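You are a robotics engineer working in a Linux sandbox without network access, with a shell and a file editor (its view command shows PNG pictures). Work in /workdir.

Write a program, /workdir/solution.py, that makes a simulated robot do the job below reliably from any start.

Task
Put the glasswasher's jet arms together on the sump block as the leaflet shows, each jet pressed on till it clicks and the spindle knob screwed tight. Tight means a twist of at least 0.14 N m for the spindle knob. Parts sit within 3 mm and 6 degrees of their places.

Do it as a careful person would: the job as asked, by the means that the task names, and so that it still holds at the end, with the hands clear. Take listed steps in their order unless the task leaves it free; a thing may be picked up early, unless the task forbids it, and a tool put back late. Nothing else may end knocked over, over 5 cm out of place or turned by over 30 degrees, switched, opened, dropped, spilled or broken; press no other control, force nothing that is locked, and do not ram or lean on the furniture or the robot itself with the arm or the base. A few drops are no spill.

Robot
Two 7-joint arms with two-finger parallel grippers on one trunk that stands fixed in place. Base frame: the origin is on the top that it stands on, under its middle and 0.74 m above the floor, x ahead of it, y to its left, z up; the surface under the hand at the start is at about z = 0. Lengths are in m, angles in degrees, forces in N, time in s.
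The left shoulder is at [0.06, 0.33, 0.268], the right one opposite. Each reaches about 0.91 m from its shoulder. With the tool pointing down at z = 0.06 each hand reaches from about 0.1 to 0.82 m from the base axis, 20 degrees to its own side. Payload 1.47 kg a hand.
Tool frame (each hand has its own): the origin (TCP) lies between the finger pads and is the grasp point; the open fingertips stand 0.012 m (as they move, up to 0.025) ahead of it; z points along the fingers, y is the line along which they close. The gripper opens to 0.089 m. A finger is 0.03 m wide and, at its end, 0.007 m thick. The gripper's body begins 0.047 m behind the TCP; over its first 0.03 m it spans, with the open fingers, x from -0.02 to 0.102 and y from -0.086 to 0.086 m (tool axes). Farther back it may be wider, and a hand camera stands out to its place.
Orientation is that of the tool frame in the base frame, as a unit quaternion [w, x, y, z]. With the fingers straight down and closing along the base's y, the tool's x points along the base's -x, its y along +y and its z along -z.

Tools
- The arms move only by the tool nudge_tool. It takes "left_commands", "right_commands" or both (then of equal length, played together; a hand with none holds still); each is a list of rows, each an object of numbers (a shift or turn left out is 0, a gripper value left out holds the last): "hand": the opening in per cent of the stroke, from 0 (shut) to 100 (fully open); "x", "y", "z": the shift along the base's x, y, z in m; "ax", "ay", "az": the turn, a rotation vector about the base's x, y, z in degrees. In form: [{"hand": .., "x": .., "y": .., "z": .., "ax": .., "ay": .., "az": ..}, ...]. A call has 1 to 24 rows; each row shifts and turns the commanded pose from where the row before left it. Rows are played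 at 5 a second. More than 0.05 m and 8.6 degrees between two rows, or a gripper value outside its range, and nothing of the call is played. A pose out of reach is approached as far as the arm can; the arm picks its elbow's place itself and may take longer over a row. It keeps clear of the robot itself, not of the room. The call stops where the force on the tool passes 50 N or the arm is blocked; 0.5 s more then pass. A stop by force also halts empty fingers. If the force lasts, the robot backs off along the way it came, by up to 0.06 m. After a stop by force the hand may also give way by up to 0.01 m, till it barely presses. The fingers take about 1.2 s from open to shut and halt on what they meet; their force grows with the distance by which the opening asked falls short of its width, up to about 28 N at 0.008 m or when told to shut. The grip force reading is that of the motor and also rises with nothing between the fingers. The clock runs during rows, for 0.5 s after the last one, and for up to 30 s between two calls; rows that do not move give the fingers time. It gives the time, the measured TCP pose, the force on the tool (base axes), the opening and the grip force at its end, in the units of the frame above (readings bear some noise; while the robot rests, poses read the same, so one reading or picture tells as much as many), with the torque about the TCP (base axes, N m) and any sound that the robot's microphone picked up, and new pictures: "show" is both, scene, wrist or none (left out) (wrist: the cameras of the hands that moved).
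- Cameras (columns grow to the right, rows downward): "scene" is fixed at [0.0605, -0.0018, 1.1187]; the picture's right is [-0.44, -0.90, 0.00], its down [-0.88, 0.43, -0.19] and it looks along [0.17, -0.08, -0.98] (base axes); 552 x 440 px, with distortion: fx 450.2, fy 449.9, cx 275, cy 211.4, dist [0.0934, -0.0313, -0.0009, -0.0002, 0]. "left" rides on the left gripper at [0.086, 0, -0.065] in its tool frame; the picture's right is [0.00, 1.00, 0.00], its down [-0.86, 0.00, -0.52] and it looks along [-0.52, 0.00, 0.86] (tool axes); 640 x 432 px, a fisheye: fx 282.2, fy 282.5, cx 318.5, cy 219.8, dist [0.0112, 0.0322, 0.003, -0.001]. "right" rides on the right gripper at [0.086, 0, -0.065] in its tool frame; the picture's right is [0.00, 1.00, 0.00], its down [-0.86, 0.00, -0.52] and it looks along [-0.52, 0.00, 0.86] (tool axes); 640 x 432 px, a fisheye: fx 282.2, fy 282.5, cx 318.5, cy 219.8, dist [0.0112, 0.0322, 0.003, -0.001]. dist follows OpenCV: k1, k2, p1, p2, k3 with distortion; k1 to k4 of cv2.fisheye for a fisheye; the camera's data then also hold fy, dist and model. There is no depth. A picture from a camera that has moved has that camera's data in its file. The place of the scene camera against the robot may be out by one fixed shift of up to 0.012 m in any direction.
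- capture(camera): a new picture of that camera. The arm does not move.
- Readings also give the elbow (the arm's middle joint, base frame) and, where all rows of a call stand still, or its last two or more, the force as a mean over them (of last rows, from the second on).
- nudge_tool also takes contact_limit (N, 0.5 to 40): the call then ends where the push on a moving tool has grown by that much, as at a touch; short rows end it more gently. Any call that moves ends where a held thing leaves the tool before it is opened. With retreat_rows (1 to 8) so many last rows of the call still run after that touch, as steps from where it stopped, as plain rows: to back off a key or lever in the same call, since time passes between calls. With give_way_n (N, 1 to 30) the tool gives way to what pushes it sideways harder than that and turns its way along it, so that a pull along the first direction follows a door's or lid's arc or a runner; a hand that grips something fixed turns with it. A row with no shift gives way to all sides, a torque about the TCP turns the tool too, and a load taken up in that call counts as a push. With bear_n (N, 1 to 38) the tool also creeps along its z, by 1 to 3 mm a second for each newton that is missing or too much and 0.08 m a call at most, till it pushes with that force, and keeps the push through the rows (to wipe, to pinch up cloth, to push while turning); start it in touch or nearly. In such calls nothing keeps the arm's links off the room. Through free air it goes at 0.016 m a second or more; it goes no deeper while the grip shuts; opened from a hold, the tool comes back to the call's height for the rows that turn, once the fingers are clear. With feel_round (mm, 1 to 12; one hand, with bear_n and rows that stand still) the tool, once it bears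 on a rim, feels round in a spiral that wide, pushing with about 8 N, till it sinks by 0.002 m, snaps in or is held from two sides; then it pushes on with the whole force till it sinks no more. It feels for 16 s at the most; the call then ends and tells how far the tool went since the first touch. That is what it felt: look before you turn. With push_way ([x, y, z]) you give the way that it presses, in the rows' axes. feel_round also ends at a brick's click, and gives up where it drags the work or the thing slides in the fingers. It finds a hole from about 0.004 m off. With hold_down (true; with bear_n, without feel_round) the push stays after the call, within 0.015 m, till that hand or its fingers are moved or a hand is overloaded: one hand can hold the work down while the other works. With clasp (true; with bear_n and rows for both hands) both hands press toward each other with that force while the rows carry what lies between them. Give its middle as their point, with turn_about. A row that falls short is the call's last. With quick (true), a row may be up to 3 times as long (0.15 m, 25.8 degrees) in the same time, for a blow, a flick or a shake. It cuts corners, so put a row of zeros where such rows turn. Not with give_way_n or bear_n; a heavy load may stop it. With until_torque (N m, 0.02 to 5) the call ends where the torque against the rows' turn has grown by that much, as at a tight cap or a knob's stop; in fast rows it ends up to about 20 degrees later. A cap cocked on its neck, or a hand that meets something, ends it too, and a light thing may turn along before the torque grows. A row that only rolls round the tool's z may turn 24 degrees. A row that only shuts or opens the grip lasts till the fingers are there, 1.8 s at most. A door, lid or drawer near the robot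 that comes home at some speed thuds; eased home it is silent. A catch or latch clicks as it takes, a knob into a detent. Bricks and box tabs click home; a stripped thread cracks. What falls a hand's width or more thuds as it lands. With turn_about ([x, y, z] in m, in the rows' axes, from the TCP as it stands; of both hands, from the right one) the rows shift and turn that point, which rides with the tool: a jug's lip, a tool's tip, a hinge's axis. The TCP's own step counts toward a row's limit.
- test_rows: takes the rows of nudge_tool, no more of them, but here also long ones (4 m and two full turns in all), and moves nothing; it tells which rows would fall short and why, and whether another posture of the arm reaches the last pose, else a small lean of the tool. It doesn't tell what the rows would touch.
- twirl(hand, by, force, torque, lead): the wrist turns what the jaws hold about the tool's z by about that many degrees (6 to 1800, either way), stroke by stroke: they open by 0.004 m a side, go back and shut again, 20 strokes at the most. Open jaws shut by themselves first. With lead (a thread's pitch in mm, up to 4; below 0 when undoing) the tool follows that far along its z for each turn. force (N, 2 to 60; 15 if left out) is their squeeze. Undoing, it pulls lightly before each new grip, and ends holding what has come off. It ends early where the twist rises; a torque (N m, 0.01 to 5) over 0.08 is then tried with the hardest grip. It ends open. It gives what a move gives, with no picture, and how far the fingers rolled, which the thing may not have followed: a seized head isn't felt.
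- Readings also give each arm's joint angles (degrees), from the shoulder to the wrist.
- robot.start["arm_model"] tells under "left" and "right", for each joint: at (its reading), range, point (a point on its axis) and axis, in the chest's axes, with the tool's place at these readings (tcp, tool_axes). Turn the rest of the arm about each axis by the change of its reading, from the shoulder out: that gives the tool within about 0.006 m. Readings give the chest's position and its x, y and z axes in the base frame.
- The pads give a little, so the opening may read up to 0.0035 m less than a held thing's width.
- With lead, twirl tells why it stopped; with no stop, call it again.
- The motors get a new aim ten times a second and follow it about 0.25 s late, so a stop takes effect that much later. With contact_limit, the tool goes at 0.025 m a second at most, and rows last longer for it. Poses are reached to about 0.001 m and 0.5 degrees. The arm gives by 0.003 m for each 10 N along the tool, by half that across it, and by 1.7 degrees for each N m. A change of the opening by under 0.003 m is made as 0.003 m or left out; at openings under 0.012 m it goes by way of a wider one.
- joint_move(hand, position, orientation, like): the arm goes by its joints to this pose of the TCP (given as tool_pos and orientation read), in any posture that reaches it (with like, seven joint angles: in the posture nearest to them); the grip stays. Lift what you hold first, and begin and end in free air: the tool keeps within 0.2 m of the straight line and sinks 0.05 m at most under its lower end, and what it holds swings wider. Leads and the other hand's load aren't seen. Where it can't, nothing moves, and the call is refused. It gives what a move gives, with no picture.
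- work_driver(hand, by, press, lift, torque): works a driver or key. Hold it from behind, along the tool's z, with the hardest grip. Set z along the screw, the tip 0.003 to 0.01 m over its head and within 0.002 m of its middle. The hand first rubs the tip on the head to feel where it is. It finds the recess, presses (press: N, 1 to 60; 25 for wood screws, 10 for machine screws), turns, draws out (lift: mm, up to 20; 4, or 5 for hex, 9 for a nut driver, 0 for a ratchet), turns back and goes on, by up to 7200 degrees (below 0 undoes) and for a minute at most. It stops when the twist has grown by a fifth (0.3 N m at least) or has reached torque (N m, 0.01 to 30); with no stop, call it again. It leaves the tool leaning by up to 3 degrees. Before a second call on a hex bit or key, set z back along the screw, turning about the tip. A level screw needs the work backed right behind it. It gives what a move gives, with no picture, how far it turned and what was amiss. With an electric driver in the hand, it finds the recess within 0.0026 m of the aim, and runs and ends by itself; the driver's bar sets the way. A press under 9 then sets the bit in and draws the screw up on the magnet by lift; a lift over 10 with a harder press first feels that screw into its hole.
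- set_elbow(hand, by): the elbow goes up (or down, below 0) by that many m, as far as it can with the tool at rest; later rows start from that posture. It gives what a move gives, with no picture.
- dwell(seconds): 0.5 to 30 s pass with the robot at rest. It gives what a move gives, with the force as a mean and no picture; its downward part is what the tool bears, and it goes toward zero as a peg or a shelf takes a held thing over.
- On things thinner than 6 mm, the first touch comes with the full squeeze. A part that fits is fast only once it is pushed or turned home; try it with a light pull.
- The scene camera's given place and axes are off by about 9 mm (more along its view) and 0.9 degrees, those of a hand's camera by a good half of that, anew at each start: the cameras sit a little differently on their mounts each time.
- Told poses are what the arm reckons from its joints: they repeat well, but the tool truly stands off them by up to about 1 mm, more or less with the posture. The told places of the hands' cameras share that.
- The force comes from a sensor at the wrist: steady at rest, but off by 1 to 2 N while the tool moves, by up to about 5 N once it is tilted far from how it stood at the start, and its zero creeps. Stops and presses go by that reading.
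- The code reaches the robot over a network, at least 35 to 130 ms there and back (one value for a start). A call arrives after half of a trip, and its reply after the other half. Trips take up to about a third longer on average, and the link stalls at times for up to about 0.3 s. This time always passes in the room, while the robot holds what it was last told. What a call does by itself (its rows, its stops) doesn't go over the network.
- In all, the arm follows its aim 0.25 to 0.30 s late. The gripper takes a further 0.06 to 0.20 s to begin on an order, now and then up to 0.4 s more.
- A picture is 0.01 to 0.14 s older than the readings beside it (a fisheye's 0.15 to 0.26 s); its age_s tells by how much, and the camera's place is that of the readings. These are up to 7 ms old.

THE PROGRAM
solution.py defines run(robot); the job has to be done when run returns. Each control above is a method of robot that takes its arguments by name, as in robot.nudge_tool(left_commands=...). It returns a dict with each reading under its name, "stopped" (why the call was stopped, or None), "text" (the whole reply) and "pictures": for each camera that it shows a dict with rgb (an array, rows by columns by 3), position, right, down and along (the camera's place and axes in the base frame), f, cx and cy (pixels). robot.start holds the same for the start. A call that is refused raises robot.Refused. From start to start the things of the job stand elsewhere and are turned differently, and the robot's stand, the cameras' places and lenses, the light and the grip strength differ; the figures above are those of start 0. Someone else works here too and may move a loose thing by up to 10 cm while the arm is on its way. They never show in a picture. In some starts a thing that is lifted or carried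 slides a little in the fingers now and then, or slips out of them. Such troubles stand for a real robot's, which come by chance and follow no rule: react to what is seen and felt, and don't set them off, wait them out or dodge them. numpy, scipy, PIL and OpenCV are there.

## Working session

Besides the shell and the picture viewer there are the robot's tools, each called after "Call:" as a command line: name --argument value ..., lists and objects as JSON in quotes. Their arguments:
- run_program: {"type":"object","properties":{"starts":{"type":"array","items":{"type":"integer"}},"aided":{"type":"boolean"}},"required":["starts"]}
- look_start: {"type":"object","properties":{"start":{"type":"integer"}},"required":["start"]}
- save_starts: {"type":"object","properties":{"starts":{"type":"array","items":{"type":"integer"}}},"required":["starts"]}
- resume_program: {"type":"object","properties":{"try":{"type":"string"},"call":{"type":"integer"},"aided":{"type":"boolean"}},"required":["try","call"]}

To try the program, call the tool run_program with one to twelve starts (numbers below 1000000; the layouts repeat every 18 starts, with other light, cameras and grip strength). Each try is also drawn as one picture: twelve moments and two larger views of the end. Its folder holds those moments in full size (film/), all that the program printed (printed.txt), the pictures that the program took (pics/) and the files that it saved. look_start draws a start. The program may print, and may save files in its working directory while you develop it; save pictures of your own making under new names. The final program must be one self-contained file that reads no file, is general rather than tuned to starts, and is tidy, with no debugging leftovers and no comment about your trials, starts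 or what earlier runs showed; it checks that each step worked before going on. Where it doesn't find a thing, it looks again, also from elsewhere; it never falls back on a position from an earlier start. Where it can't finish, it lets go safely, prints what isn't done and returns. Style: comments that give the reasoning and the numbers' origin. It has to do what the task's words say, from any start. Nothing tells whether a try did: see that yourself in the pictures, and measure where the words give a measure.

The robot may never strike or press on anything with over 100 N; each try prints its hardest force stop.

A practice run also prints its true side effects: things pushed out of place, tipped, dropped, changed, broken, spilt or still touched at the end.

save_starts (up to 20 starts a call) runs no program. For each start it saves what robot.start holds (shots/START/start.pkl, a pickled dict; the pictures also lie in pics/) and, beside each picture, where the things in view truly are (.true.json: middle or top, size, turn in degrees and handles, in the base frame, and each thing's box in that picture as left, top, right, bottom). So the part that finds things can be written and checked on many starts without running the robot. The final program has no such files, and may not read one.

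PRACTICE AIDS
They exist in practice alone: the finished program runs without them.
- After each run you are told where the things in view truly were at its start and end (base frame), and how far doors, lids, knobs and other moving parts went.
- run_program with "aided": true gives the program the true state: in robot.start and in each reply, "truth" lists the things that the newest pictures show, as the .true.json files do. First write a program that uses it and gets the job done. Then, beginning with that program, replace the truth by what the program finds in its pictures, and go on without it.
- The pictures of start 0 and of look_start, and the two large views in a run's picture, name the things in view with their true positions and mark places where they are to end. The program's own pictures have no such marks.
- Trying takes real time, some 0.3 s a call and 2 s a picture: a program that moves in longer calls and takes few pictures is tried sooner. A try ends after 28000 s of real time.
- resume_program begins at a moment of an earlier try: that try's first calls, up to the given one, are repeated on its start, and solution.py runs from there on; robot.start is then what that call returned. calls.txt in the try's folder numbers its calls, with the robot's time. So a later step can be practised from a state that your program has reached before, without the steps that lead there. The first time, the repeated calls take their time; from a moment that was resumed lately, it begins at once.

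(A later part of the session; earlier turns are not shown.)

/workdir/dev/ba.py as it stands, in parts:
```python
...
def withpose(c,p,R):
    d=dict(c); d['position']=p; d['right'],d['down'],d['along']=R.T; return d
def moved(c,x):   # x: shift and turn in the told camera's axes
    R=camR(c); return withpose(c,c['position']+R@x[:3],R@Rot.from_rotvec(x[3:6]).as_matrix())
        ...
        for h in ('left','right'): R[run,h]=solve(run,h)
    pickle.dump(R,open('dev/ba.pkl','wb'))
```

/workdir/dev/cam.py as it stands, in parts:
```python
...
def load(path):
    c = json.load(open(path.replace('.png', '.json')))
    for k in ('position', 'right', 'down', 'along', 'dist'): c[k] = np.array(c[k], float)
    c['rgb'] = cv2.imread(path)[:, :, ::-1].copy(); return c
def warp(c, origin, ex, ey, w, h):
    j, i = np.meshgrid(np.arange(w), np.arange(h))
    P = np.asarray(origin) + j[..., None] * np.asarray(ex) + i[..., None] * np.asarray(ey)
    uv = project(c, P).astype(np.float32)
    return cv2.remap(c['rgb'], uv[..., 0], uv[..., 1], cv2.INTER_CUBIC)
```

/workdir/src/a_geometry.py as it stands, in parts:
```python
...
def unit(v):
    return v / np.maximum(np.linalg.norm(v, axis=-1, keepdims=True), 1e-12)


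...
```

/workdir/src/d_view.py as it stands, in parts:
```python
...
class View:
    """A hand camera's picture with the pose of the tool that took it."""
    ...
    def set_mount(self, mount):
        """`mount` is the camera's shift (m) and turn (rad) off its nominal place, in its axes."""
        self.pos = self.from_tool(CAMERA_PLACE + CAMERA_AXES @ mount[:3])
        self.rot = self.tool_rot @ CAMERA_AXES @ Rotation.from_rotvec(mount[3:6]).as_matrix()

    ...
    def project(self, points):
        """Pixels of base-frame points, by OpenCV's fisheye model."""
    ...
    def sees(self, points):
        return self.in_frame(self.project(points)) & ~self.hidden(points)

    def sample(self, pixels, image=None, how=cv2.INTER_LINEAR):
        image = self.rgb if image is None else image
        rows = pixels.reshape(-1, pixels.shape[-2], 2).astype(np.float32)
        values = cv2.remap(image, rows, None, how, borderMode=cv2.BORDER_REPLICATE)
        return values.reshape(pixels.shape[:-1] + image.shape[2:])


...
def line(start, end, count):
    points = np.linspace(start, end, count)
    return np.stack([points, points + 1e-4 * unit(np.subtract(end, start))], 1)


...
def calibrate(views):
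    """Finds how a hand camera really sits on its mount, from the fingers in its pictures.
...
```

Call:
run_program --starts '[19,21,22,28,31,34]'

```text
start 19: the program ran to its end; ended at 68 s after 44 calls; force stops 0; side effects: none; picture: runs/006_start19/film.png
truly, at the start (base frame, m): filter middle [0.405, -0.444, 0.025], turned 139.0 degrees; overflow pipe middle [0.293, -0.37, 0.026], turned -96.0 degrees; slip ring middle [0.364, -0.02, 0.005], turned -92.0 degrees; slip ring middle [0.424, 0.053, 0.005], turned 126.0 degrees; wash arm middle [0.459, 0.344, 0.014], turned -94.0 degrees; spacer middle [0.242, -0.317, 0.011], turned -22.0 degrees; rinse arm middle [0.33, 0.27, 0.011], turned -101.0 degrees; blue jet middle [0.176, 0.026, 0.009], turned -111.0 degrees; blue jet middle [0.424, -0.06, 0.009], turned 112.0 degrees; blue jet middle [0.217, -0.22, 0.009], turned -116.0 degrees; blue jet middle [0.209, 0.176, 0.009], turned -24.0 degrees; blue jet middle [0.135, 0.277, 0.009], turned -73.0 degrees; blue jet middle [0.083, -0.139, 0.009], turned -125.0 degrees; red jet middle [0.418, -0.158, 0.009], turned -58.0 degrees; red jet middle [0.128, -0.18, 0.009], turned 155.0 degrees; spindle knob middle [0.174, -0.44, 0.008], turned -131.0 degrees
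truly, at the end (base frame, m): filter middle [0.405, -0.444, 0.025], turned 139.0 degrees; overflow pipe middle [0.293, -0.37, 0.026], turned -96.0 degrees; slip ring middle [0.364, -0.02, 0.005], turned -92.0 degrees; slip ring middle [0.424, 0.053, 0.005], turned 126.0 degrees; wash arm middle [0.459, 0.344, 0.014], turned -94.0 degrees; spacer middle [0.242, -0.317, 0.011], turned -22.0 degrees; rinse arm middle [0.33, 0.27, 0.011], turned -101.0 degrees; blue jet middle [0.176, 0.026, 0.009], turned -111.0 degrees; blue jet middle [0.424, -0.06, 0.009], turned 112.0 degrees; blue jet middle [0.217, -0.22, 0.009], turned -116.0 degrees; blue jet middle [0.209, 0.176, 0.009], turned -24.0 degrees; blue jet middle [0.135, 0.277, 0.009], turned -73.0 degrees; blue jet middle [0.083, -0.139, 0.009], turned -125.0 degrees; red jet middle [0.418, -0.158, 0.009], turned -58.0 degrees; red jet middle [0.128, -0.18, 0.009], turned 155.0 degrees; spindle knob middle [0.174, -0.44, 0.008], turned -131.0 degrees

start 21: the program ran to its end; ended at 69 s after 44 calls; force stops 0; side effects: none; picture: runs/006_start21/film.png
truly, at the start (base frame, m): filter middle [0.273, -0.347, 0.025], turned 36.0 degrees; overflow pipe middle [0.426, -0.184, 0.026], turned 178.0 degrees; slip ring middle [0.289, 0.123, 0.005], turned 45.0 degrees; slip ring middle [0.259, 0.248, 0.005], turned -16.0 degrees; wash arm middle [0.47, 0.264, 0.014], turned -115.0 degrees; spacer middle [0.396, -0.359, 0.011], turned 140.0 degrees; rinse arm middle [0.351, 0.246, 0.011], turned -91.0 degrees; blue jet middle [0.378, 0.048, 0.009], turned -155.0 degrees; blue jet middle [0.128, -0.006, 0.009], turned -165.0 degrees; blue jet middle [0.165, -0.138, 0.009], turned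 -117.0 degrees; blue jet middle [0.218, -0.249, 0.009], turned -29.0 degrees; blue jet middle [0.106, 0.14, 0.009], turned 26.0 degrees; blue jet middle [0.219, -0.009, 0.009], turned 75.0 degrees; red jet middle [0.122, -0.064, 0.009], turned -109.0 degrees; red jet middle [0.343, -0.415, 0.009], turned 112.0 degrees; spindle knob middle [0.291, -0.532, 0.008], turned -66.0 degrees
truly, at the end (base frame, m): filter middle [0.273, -0.347, 0.025], turned 36.0 degrees; overflow pipe middle [0.426, -0.184, 0.026], turned 178.0 degrees; slip ring middle [0.289, 0.123, 0.005], turned 45.0 degrees; slip ring middle [0.259, 0.248, 0.005], turned -16.0 degrees; wash arm middle [0.47, 0.264, 0.014], turned -115.0 degrees; spacer middle [0.396, -0.359, 0.011], turned 140.0 degrees; rinse arm middle [0.351, 0.246, 0.011], turned -91.0 degrees; blue jet middle [0.378, 0.048, 0.009], turned -155.0 degrees; blue jet middle [0.128, -0.006, 0.009], turned -165.0 degrees; blue jet middle [0.165, -0.138, 0.009], turned -117.0 degrees; blue jet middle [0.218, -0.249, 0.009], turned -29.0 degrees; blue jet middle [0.106, 0.14, 0.009], turned 26.0 degrees; blue jet middle [0.219, -0.009, 0.009], turned 75.0 degrees; red jet middle [0.122, -0.064, 0.009], turned -109.0 degrees; red jet middle [0.343, -0.415, 0.009], turned 112.0 degrees; spindle knob middle [0.291, -0.532, 0.008], turned -66.0 degrees

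start 22: the program ran to its end; ended at 71 s after 44 calls; force stops 0; side effects: none; picture: runs/006_start22/film.png
truly, at the start (base frame, m): filter middle [0.439, -0.162, 0.025], turned -172.0 degrees; overflow pipe middle [0.3, -0.074, 0.026], turned 4.0 degrees; slip ring middle [0.33, -0.004, 0.005], turned -155.0 degrees; slip ring middle [0.213, 0.005, 0.005], turned -6.0 degrees; wash arm middle [0.439, 0.212, 0.014], turned -90.0 degrees; spacer middle [0.223, -0.407, 0.011], turned 171.0 degrees; rinse arm middle [0.258, 0.288, 0.011], turned 72.0 degrees; blue jet middle [0.379, 0.029, 0.009], turned 64.0 degrees; blue jet middle [0.362, -0.054, 0.009], turned 14.0 degrees; blue jet middle [0.129, -0.116, 0.009], turned -35.0 degrees; blue jet middle [0.35, 0.149, 0.009], turned -4.0 degrees; blue jet middle [0.412, -0.083, 0.009], turned -15.0 degrees; blue jet middle [0.207, -0.248, 0.009], turned -121.0 degrees; red jet middle [0.206, -0.475, 0.009], turned 67.0 degrees; red jet middle [0.361, -0.521, 0.009], turned 160.0 degrees; spindle knob middle [0.162, -0.26, 0.008], turned -105.0 degrees
truly, at the end (base frame, m): filter middle [0.439, -0.162, 0.025], turned -172.0 degrees; overflow pipe middle [0.3, -0.074, 0.026], turned 4.0 degrees; slip ring middle [0.33, -0.004, 0.005], turned -155.0 degrees; slip ring middle [0.213, 0.005, 0.005], turned -6.0 degrees; wash arm middle [0.439, 0.212, 0.014], turned -90.0 degrees; spacer middle [0.223, -0.407, 0.011], turned 171.0 degrees; rinse arm middle [0.258, 0.288, 0.011], turned 72.0 degrees; blue jet middle [0.379, 0.029, 0.009], turned 64.0 degrees; blue jet middle [0.362, -0.054, 0.009], turned 14.0 degrees; blue jet middle [0.129, -0.116, 0.009], turned -35.0 degrees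; blue jet middle [0.35, 0.149, 0.009], turned -4.0 degrees; blue jet middle [0.412, -0.083, 0.009], turned -15.0 degrees; blue jet middle [0.207, -0.248, 0.009], turned -121.0 degrees; red jet middle [0.206, -0.475, 0.009], turned 67.0 degrees; red jet middle [0.361, -0.521, 0.009], turned 160.0 degrees; spindle knob middle [0.162, -0.26, 0.008], turned -105.0 degrees

start 28: the program ran to its end; ended at 71 s after 44 calls; force stops 0; side effects: none; picture: runs/006_start28/film.png
truly, at the start (base frame, m): filter middle [0.246, -0.439, 0.025], turned -92.0 degrees; overflow pipe middle [0.387, -0.375, 0.026], turned -2.0 degrees; slip ring middle [0.132, 0.019, 0.005], turned -93.0 degrees; slip ring middle [0.11, 0.222, 0.005], turned 21.0 degrees; wash arm middle [0.414, 0.336, 0.014], turned -86.0 degrees; spacer middle [0.18, -0.561, 0.011], turned -82.0 degrees; rinse arm middle [0.226, 0.294, 0.011], turned -92.0 degrees; blue jet middle [0.32, 0.031, 0.009], turned 112.0 degrees; blue jet middle [0.346, 0.155, 0.009], turned -26.0 degrees; blue jet middle [0.327, -0.242, 0.009], turned -24.0 degrees; blue jet middle [0.22, 0.021, 0.009], turned 86.0 degrees; blue jet middle [0.061, -0.167, 0.009], turned 66.0 degrees; blue jet middle [0.352, -0.062, 0.009], turned 5.0 degrees; red jet middle [0.115, -0.125, 0.009], turned -140.0 degrees; red jet middle [0.233, -0.516, 0.009], turned 107.0 degrees; spindle knob middle [0.169, -0.444, 0.008], turned 127.0 degrees
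truly, at the end (base frame, m): filter middle [0.246, -0.439, 0.025], turned -92.0 degrees; overflow pipe middle [0.387, -0.375, 0.026], turned -2.0 degrees; slip ring middle [0.132, 0.019, 0.005], turned -93.0 degrees; slip ring middle [0.11, 0.222, 0.005], turned 21.0 degrees; wash arm middle [0.414, 0.336, 0.014], turned -86.0 degrees; spacer middle [0.18, -0.561, 0.011], turned -82.0 degrees; rinse arm middle [0.226, 0.294, 0.011], turned -92.0 degrees; blue jet middle [0.32, 0.031, 0.009], turned 112.0 degrees; blue jet middle [0.346, 0.155, 0.009], turned -26.0 degrees; blue jet middle [0.327, -0.242, 0.009], turned -24.0 degrees; blue jet middle [0.22, 0.021, 0.009], turned 86.0 degrees; blue jet middle [0.061, -0.167, 0.009], turned 66.0 degrees; blue jet middle [0.352, -0.062, 0.009], turned 5.0 degrees; red jet middle [0.115, -0.125, 0.009], turned -140.0 degrees; red jet middle [0.233, -0.516, 0.009], turned 107.0 degrees; spindle knob middle [0.169, -0.444, 0.008], turned 127.0 degrees

start 31: the program ran to its end; ended at 67 s after 44 calls; force stops 0; side effects: none; picture: runs/006_start31/film.png
truly, at the start (base frame, m): filter middle [0.376, -0.566, 0.025], turned -16.0 degrees; overflow pipe middle [0.381, -0.645, 0.026], turned -24.0 degrees; slip ring middle [0.179, -0.122, 0.005], turned -157.0 degrees; slip ring middle [0.245, -0.091, 0.005], turned 36.0 degrees; wash arm middle [0.473, 0.183, 0.014], turned 73.0 degrees; spacer middle [0.307, -0.623, 0.011], turned -100.0 degrees; rinse arm middle [0.243, 0.081, 0.011], turned 82.0 degrees; blue jet middle [0.304, -0.038, 0.009], turned 171.0 degrees; blue jet middle [0.346, -0.134, 0.009], turned 53.0 degrees; blue jet middle [0.397, -0.327, 0.009], turned -149.0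 degrees; blue jet middle [0.154, -0.296, 0.009], turned 111.0 degrees; blue jet middle [0.368, 0.137, 0.009], turned 161.0 degrees; blue jet middle [0.326, 0.042, 0.009], turned 134.0 degrees; red jet middle [0.247, -0.166, 0.009], turned 141.0 degrees; red jet middle [0.2, -0.479, 0.009], turned -100.0 degrees; spindle knob middle [0.103, -0.455, 0.008], turned -95.0 degrees
truly, at the end (base frame, m): filter middle [0.376, -0.566, 0.025], turned -16.0 degrees; overflow pipe middle [0.381, -0.645, 0.026], turned -24.0 degrees; slip ring middle [0.179, -0.122, 0.005], turned -157.0 degrees; slip ring middle [0.245, -0.091, 0.005], turned 36.0 degrees; wash arm middle [0.473, 0.183, 0.014], turned 73.0 degrees; spacer middle [0.307, -0.623, 0.011], turned -100.0 degrees; rinse arm middle [0.243, 0.081, 0.011], turned 82.0 degrees; blue jet middle [0.304, -0.038, 0.009], turned 171.0 degrees; blue jet middle [0.346, -0.134, 0.009], turned 53.0 degrees; blue jet middle [0.397, -0.327, 0.009], turned -149.0 degrees; blue jet middle [0.154, -0.296, 0.009], turned 111.0 degrees; blue jet middle [0.368, 0.137, 0.009], turned 161.0 degrees; blue jet middle [0.326, 0.042, 0.009], turned 134.0 degrees; red jet middle [0.247, -0.166, 0.009], turned 141.0 degrees; red jet middle [0.2, -0.479, 0.009], turned -100.0 degrees; spindle knob middle [0.103, -0.455, 0.008], turned -95.0 degrees

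start 34: the program ran to its end; ended at 65 s after 44 calls; force stops 0; side effects: none; picture: runs/006_start34/film.png
truly, at the start (base frame, m): filter middle [0.144, -0.171, 0.025], turned 159.0 degrees; overflow pipe middle [0.21, -0.157, 0.026], turned -165.0 degrees; slip ring middle [0.16, -0.014, 0.005], turned -129.0 degrees; slip ring middle [0.286, 0.3, 0.005], turned -109.0 degrees; wash arm middle [0.422, 0.17, 0.014], turned 94.0 degrees; spacer middle [0.33, -0.329, 0.011], turned 150.0 degrees; rinse arm middle [0.105, 0.192, 0.011], turned -31.0 degrees; blue jet middle [0.432, -0.266, 0.009], turned 6.0 degrees; blue jet middle [0.162, 0.057, 0.009], turned 9.0 degrees; blue jet middle [0.456, -0.199, 0.009], turned 166.0 degrees; blue jet middle [0.372, -0.015, 0.009], turned 16.0 degrees; blue jet middle [0.433, -0.066, 0.009], turned -10.0 degrees; blue jet middle [0.156, -0.067, 0.009], turned -5.0 degrees; red jet middle [0.193, -0.443, 0.009], turned -150.0 degrees; red jet middle [0.346, -0.376, 0.009], turned 50.0 degrees; spindle knob middle [0.341, -0.504, 0.008], turned 97.0 degrees
truly, at the end (base frame, m): filter middle [0.144, -0.171, 0.025], turned 159.0 degrees; overflow pipe middle [0.21, -0.157, 0.026], turned -165.0 degrees; slip ring middle [0.16, -0.014, 0.005], turned -129.0 degrees; slip ring middle [0.286, 0.3, 0.005], turned -109.0 degrees; wash arm middle [0.422, 0.17, 0.014], turned 94.0 degrees; spacer middle [0.33, -0.329, 0.011], turned 150.0 degrees; rinse arm middle [0.105, 0.192, 0.011], turned -31.0 degrees; blue jet middle [0.432, -0.266, 0.009], turned 6.0 degrees; blue jet middle [0.162, 0.057, 0.009], turned 9.0 degrees; blue jet middle [0.456, -0.199, 0.009], turned 166.0 degrees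; blue jet middle [0.372, -0.015, 0.009], turned 16.0 degrees; blue jet middle [0.433, -0.066, 0.009], turned -10.0 degrees; blue jet middle [0.156, -0.067, 0.009], turned -5.0 degrees; red jet middle [0.193, -0.443, 0.009], turned -150.0 degrees; red jet middle [0.346, -0.376, 0.009], turned 50.0 degrees; spindle knob middle [0.341, -0.504, 0.008], turned 97.0 degrees
```

```bash
cd /workdir; cat > dev/lib.py <<'EOF'
import glob,pickle,time,json,sys
for f in sorted(glob.glob('/workdir/src/*.py')): exec(compile(open(f).read(),f,'exec'))
def mk(r,h,mount=np.zeros(6)):
    q=r[h+'_orientation']; return View(r['pictures'][h],np.array(r[h+'_tool_pos']),Rotation.from_quat([*q[1:],q[0]]).as_matrix(),r[h+'_width'],mount)
def survey_views(run,verbose=False):
    out=[]
    for h in ('left','right'):
        vs=[mk(pickle.load(open(f,'rb')),h) for f in sorted(glob.glob(f'{run}/snap*_{h}_sv.pkl'))]
        m,q=calibrate(vs)
        if verbose: print(run,h,np.round(m*([1e3]*3+[57.3]*3),2),round(q,2))
        for v in vs: v.set_mount(m)
        out+=vs
    return out
def truth(start):
    seen={}
    for c in ['scene','left','right']:
        for th in json.load(open(f'/workdir/shots/{start%18}/pics/000_{c}.true.json'))['things']: seen[(th['name'],tuple(th['centre']))]=th
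    return list(seen.values())
def save(name,im): cv2.imwrite(f'/workdir/view/{name}.png',np.clip(im,0,255).astype(np.uint8)[...,::-1] if im.ndim==3 else np.clip(im,0,255).astype(np.uint8))
EOF
cat > dev/t.py <<'EOF'
exec(open('dev/lib.py').read())
ims=[]; raw=[]
for run in sorted(glob.glob('runs/006_*')):
    vs=survey_views(run,True)
    X,Y=np.meshgrid(np.arange(0.85,-0.15,-0.003),np.arange(0.9,-1.0,-0.003),indexing='ij'); P=np.stack([X,Y,X*0+0.008],-1)
    C=[];G=[]
    for v in vs:
        c=v.sample(v.project(P)); ok=v.sees(P); l=np.log(c+8); g=l[...,1]-l[...,0]
        C.append(c); G.append(np.where(ok,np.abs(g-0.26)+np.abs(l[...,1]-l[...,2]-0.06),9))
    k=np.argmin(G,0); ims.append(np.take_along_axis(np.array(C),k[None,...,None],0)[0]*(np.min(G,0)<9)[...,None])
    raw.append(cv2.resize(vs[6].rgb,None,fx=0.99,fy=0.99)[:428,:634])
save('a',np.vstack([np.hstack(ims[:3]),np.hstack(ims[3:])]))
save('b',np.vstack([np.hstack(raw[:3]),np.hstack(raw[3:])]))
EOF
python3 dev/t.py
```

```text
runs/006_start19 left [ 1.21 -3.28 -4.12 -1.27  0.3  -0.52] 0.96
runs/006_start19 right [ 1.3  -4.32 -8.51 -0.36 -0.06 -0.01] 0.98
runs/006_start21 left [ 0.42 -4.45  6.55 -0.43  0.13  0.38] 0.97
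runs/006_start21 right [ 1.4   0.79  3.63 -0.08  0.41  0.19] 0.98
runs/006_start22 left [-0.82  5.5   5.55 -0.36  0.59 -0.26] 0.97
runs/006_start22 right [ 4.06  5.51  5.91 -0.31 -0.02 -0.62] 0.98
runs/006_start28 left [-3.85  4.9  -1.83 -0.37  0.39 -0.6 ] 0.98
runs/006_start28 right [-1.23  1.65  7.1  -0.18  0.03 -0.01] 0.96
runs/006_start31 left [  5.33  -6.57 -12.63   0.28   0.3    0.29] 0.96
runs/006_start31 right [ 0.24  3.69  3.34 -0.14  0.31 -0.44] 0.96
runs/006_start34 left [ 3.53 -0.83 -4.64  0.16  0.75  0.35] 0.95
runs/006_start34 right [-1.72  1.82  5.69  0.32  0.4   0.23] 0.97
```

View /workdir/view/a.png

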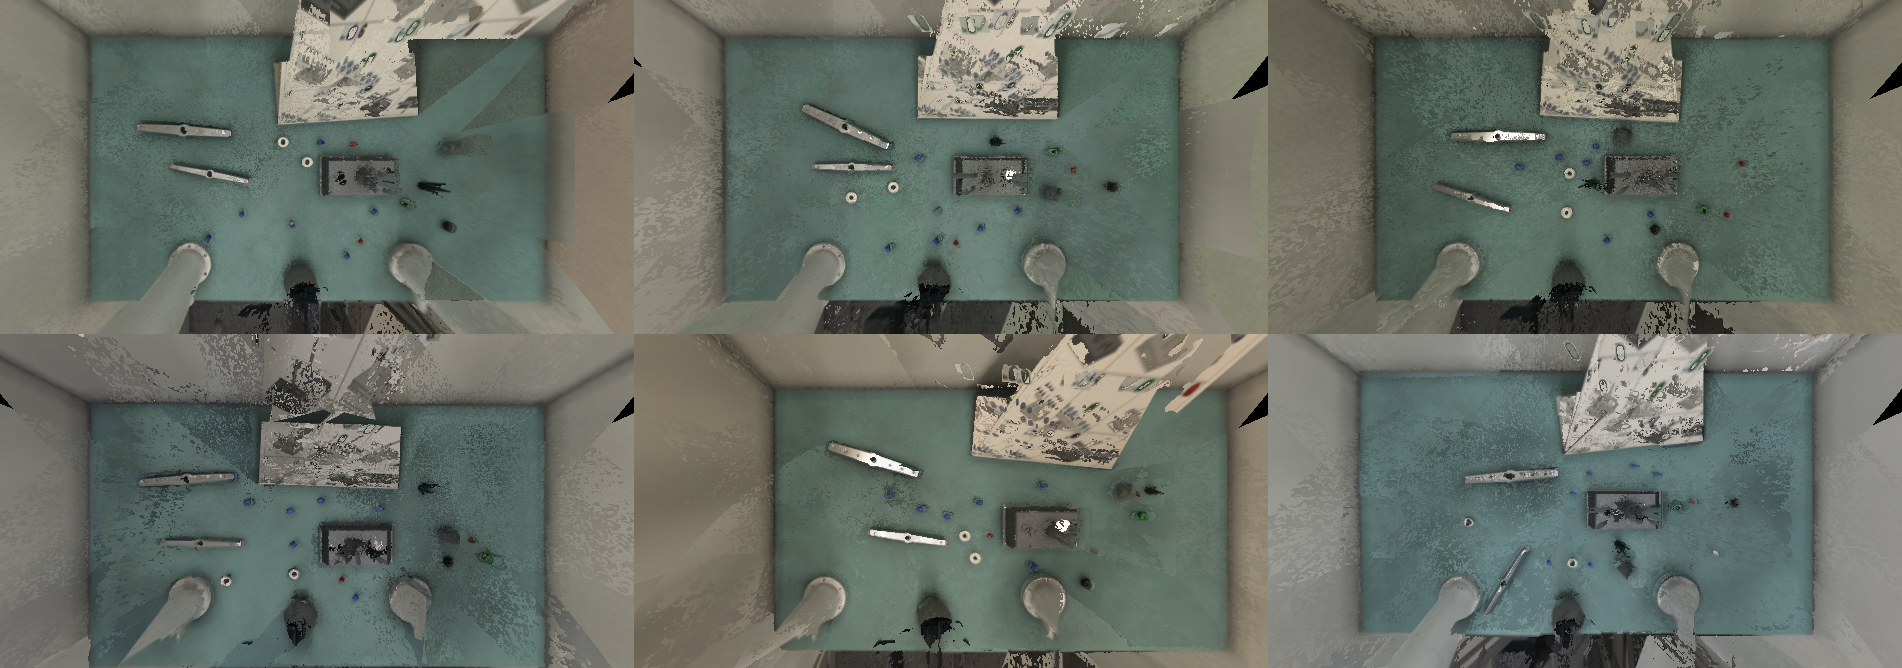

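View /workdir/view/b.png

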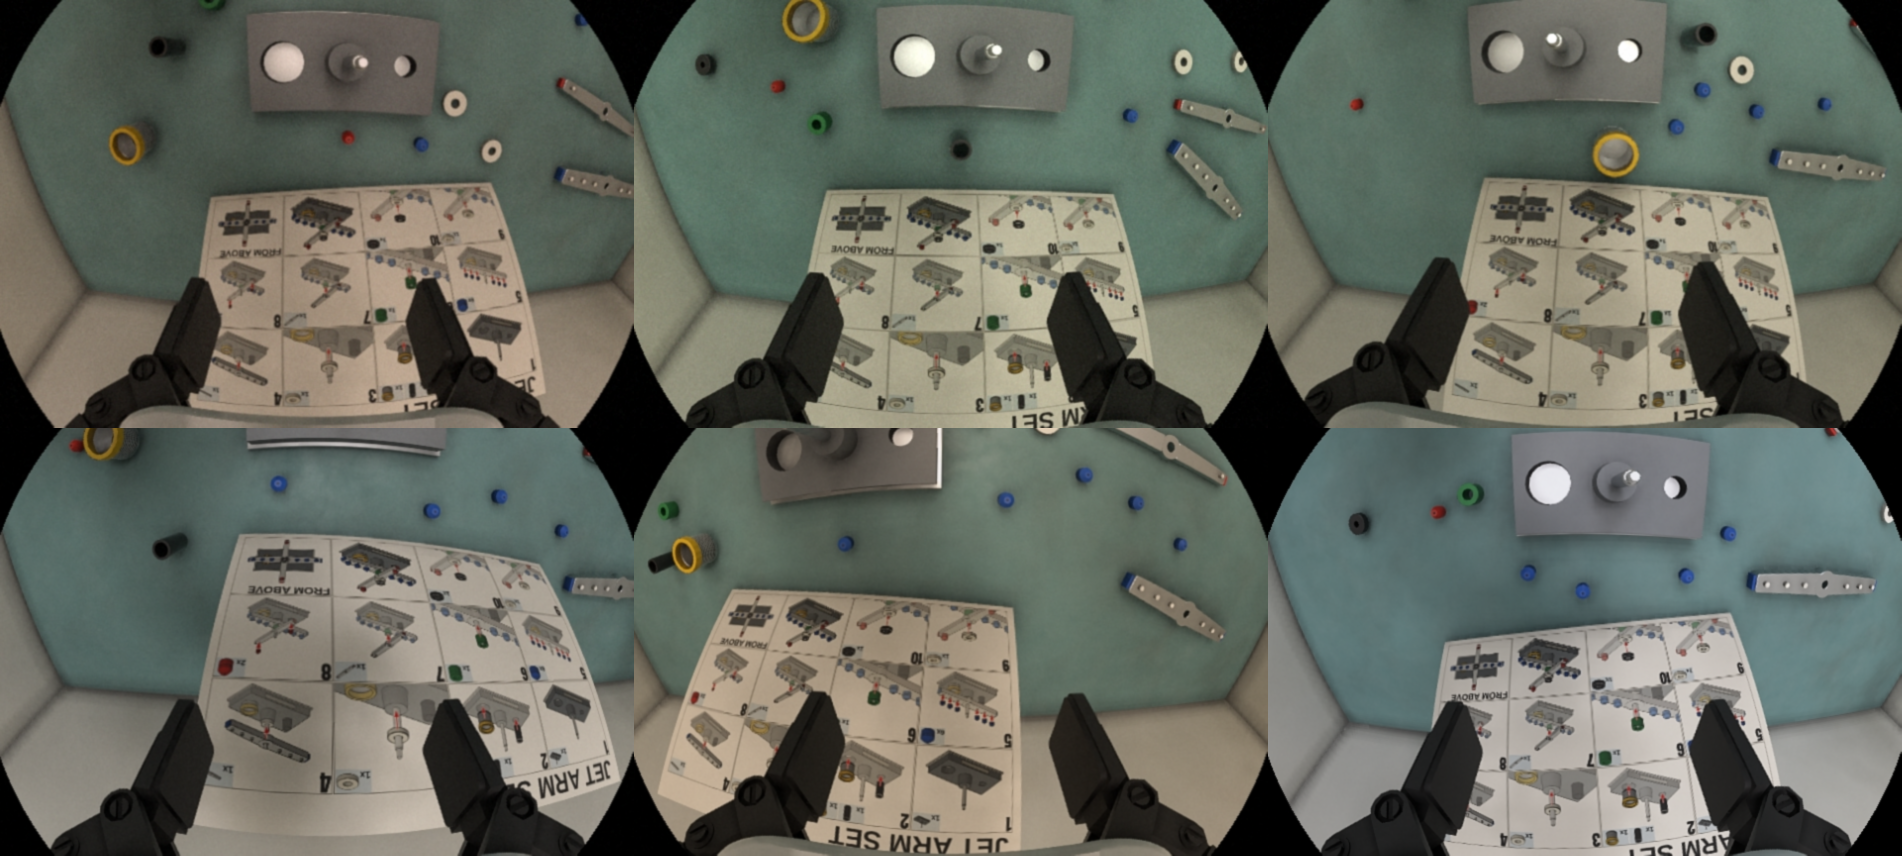

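```bash
cd /workdir; cat > dev/t.py <<'EOF'
exec(open('dev/lib.py').read())
import ba
R=pickle.load(open('dev/ba.pkl','rb'))
def cam(n,h,run='runs/003_start0'):
    return ba.moved(pickle.load(open(glob.glob(f'{run}/snap_{n:03d}_{h}*.pkl')[0],'rb'))['pictures'][h],R['runs/005_start0',h][1e-6][:6])
items=[('blue',cam(0,'left','runs/004_start0'),(0.378,0.032),.017),('blue',cam(10,'left'),(0.229,0.207),.017),('red',cam(8,'right'),(0.224,-0.387),.017),('red',cam(0,'right'),(0.419,-0.102),.017),('spacer',cam(0,'right'),(0.434,-0.355),.022),
('ring',cam(8,'right'),(0.152,-0.084),.009),('knob',cam(8,'right'),(0.154,-0.204),.015),('pipe',cam(8,'right'),(0.207,-0.087),.052),('filter',cam(6,'right'),(0.221,-0.498),.05),('spindle',cam(7,'right'),(0.3245,-0.1685),.29)]
ims=[]
for n,c,(x,y),h in items:
    o=np.array([x,y,h/2]); d=unit(o-c['position']); ex=unit(np.cross(d,UP)); ey=np.cross(d,ex); s=0.0001 if h<0.03 or h>0.1 else 0.0002
    im=ba.warp(c,o-190*s*ex-190*s*ey,ex*s,ey*s,380,380); im=(255*(im/255.)**0.7).astype(np.uint8)
    cv2.putText(im,'%s el%.0f %.1fmm/px'%(n,np.degrees(np.arcsin(-d[2])),s*1e3),(5,15),0,0.5,(255,255,255))
    for k in range(-19,20):
        u=int(190+k*0.005/s); cv2.line(im,(u,370),(u,380),(255,0,0)); cv2.line(im,(0,u),(10,u),(255,0,0))
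    ims.append(im)
save('a',np.vstack([np.hstack(ims[:5]),np.hstack(ims[5:])]))
EOF
python3 dev/t.py
```

```text
(no output)
```

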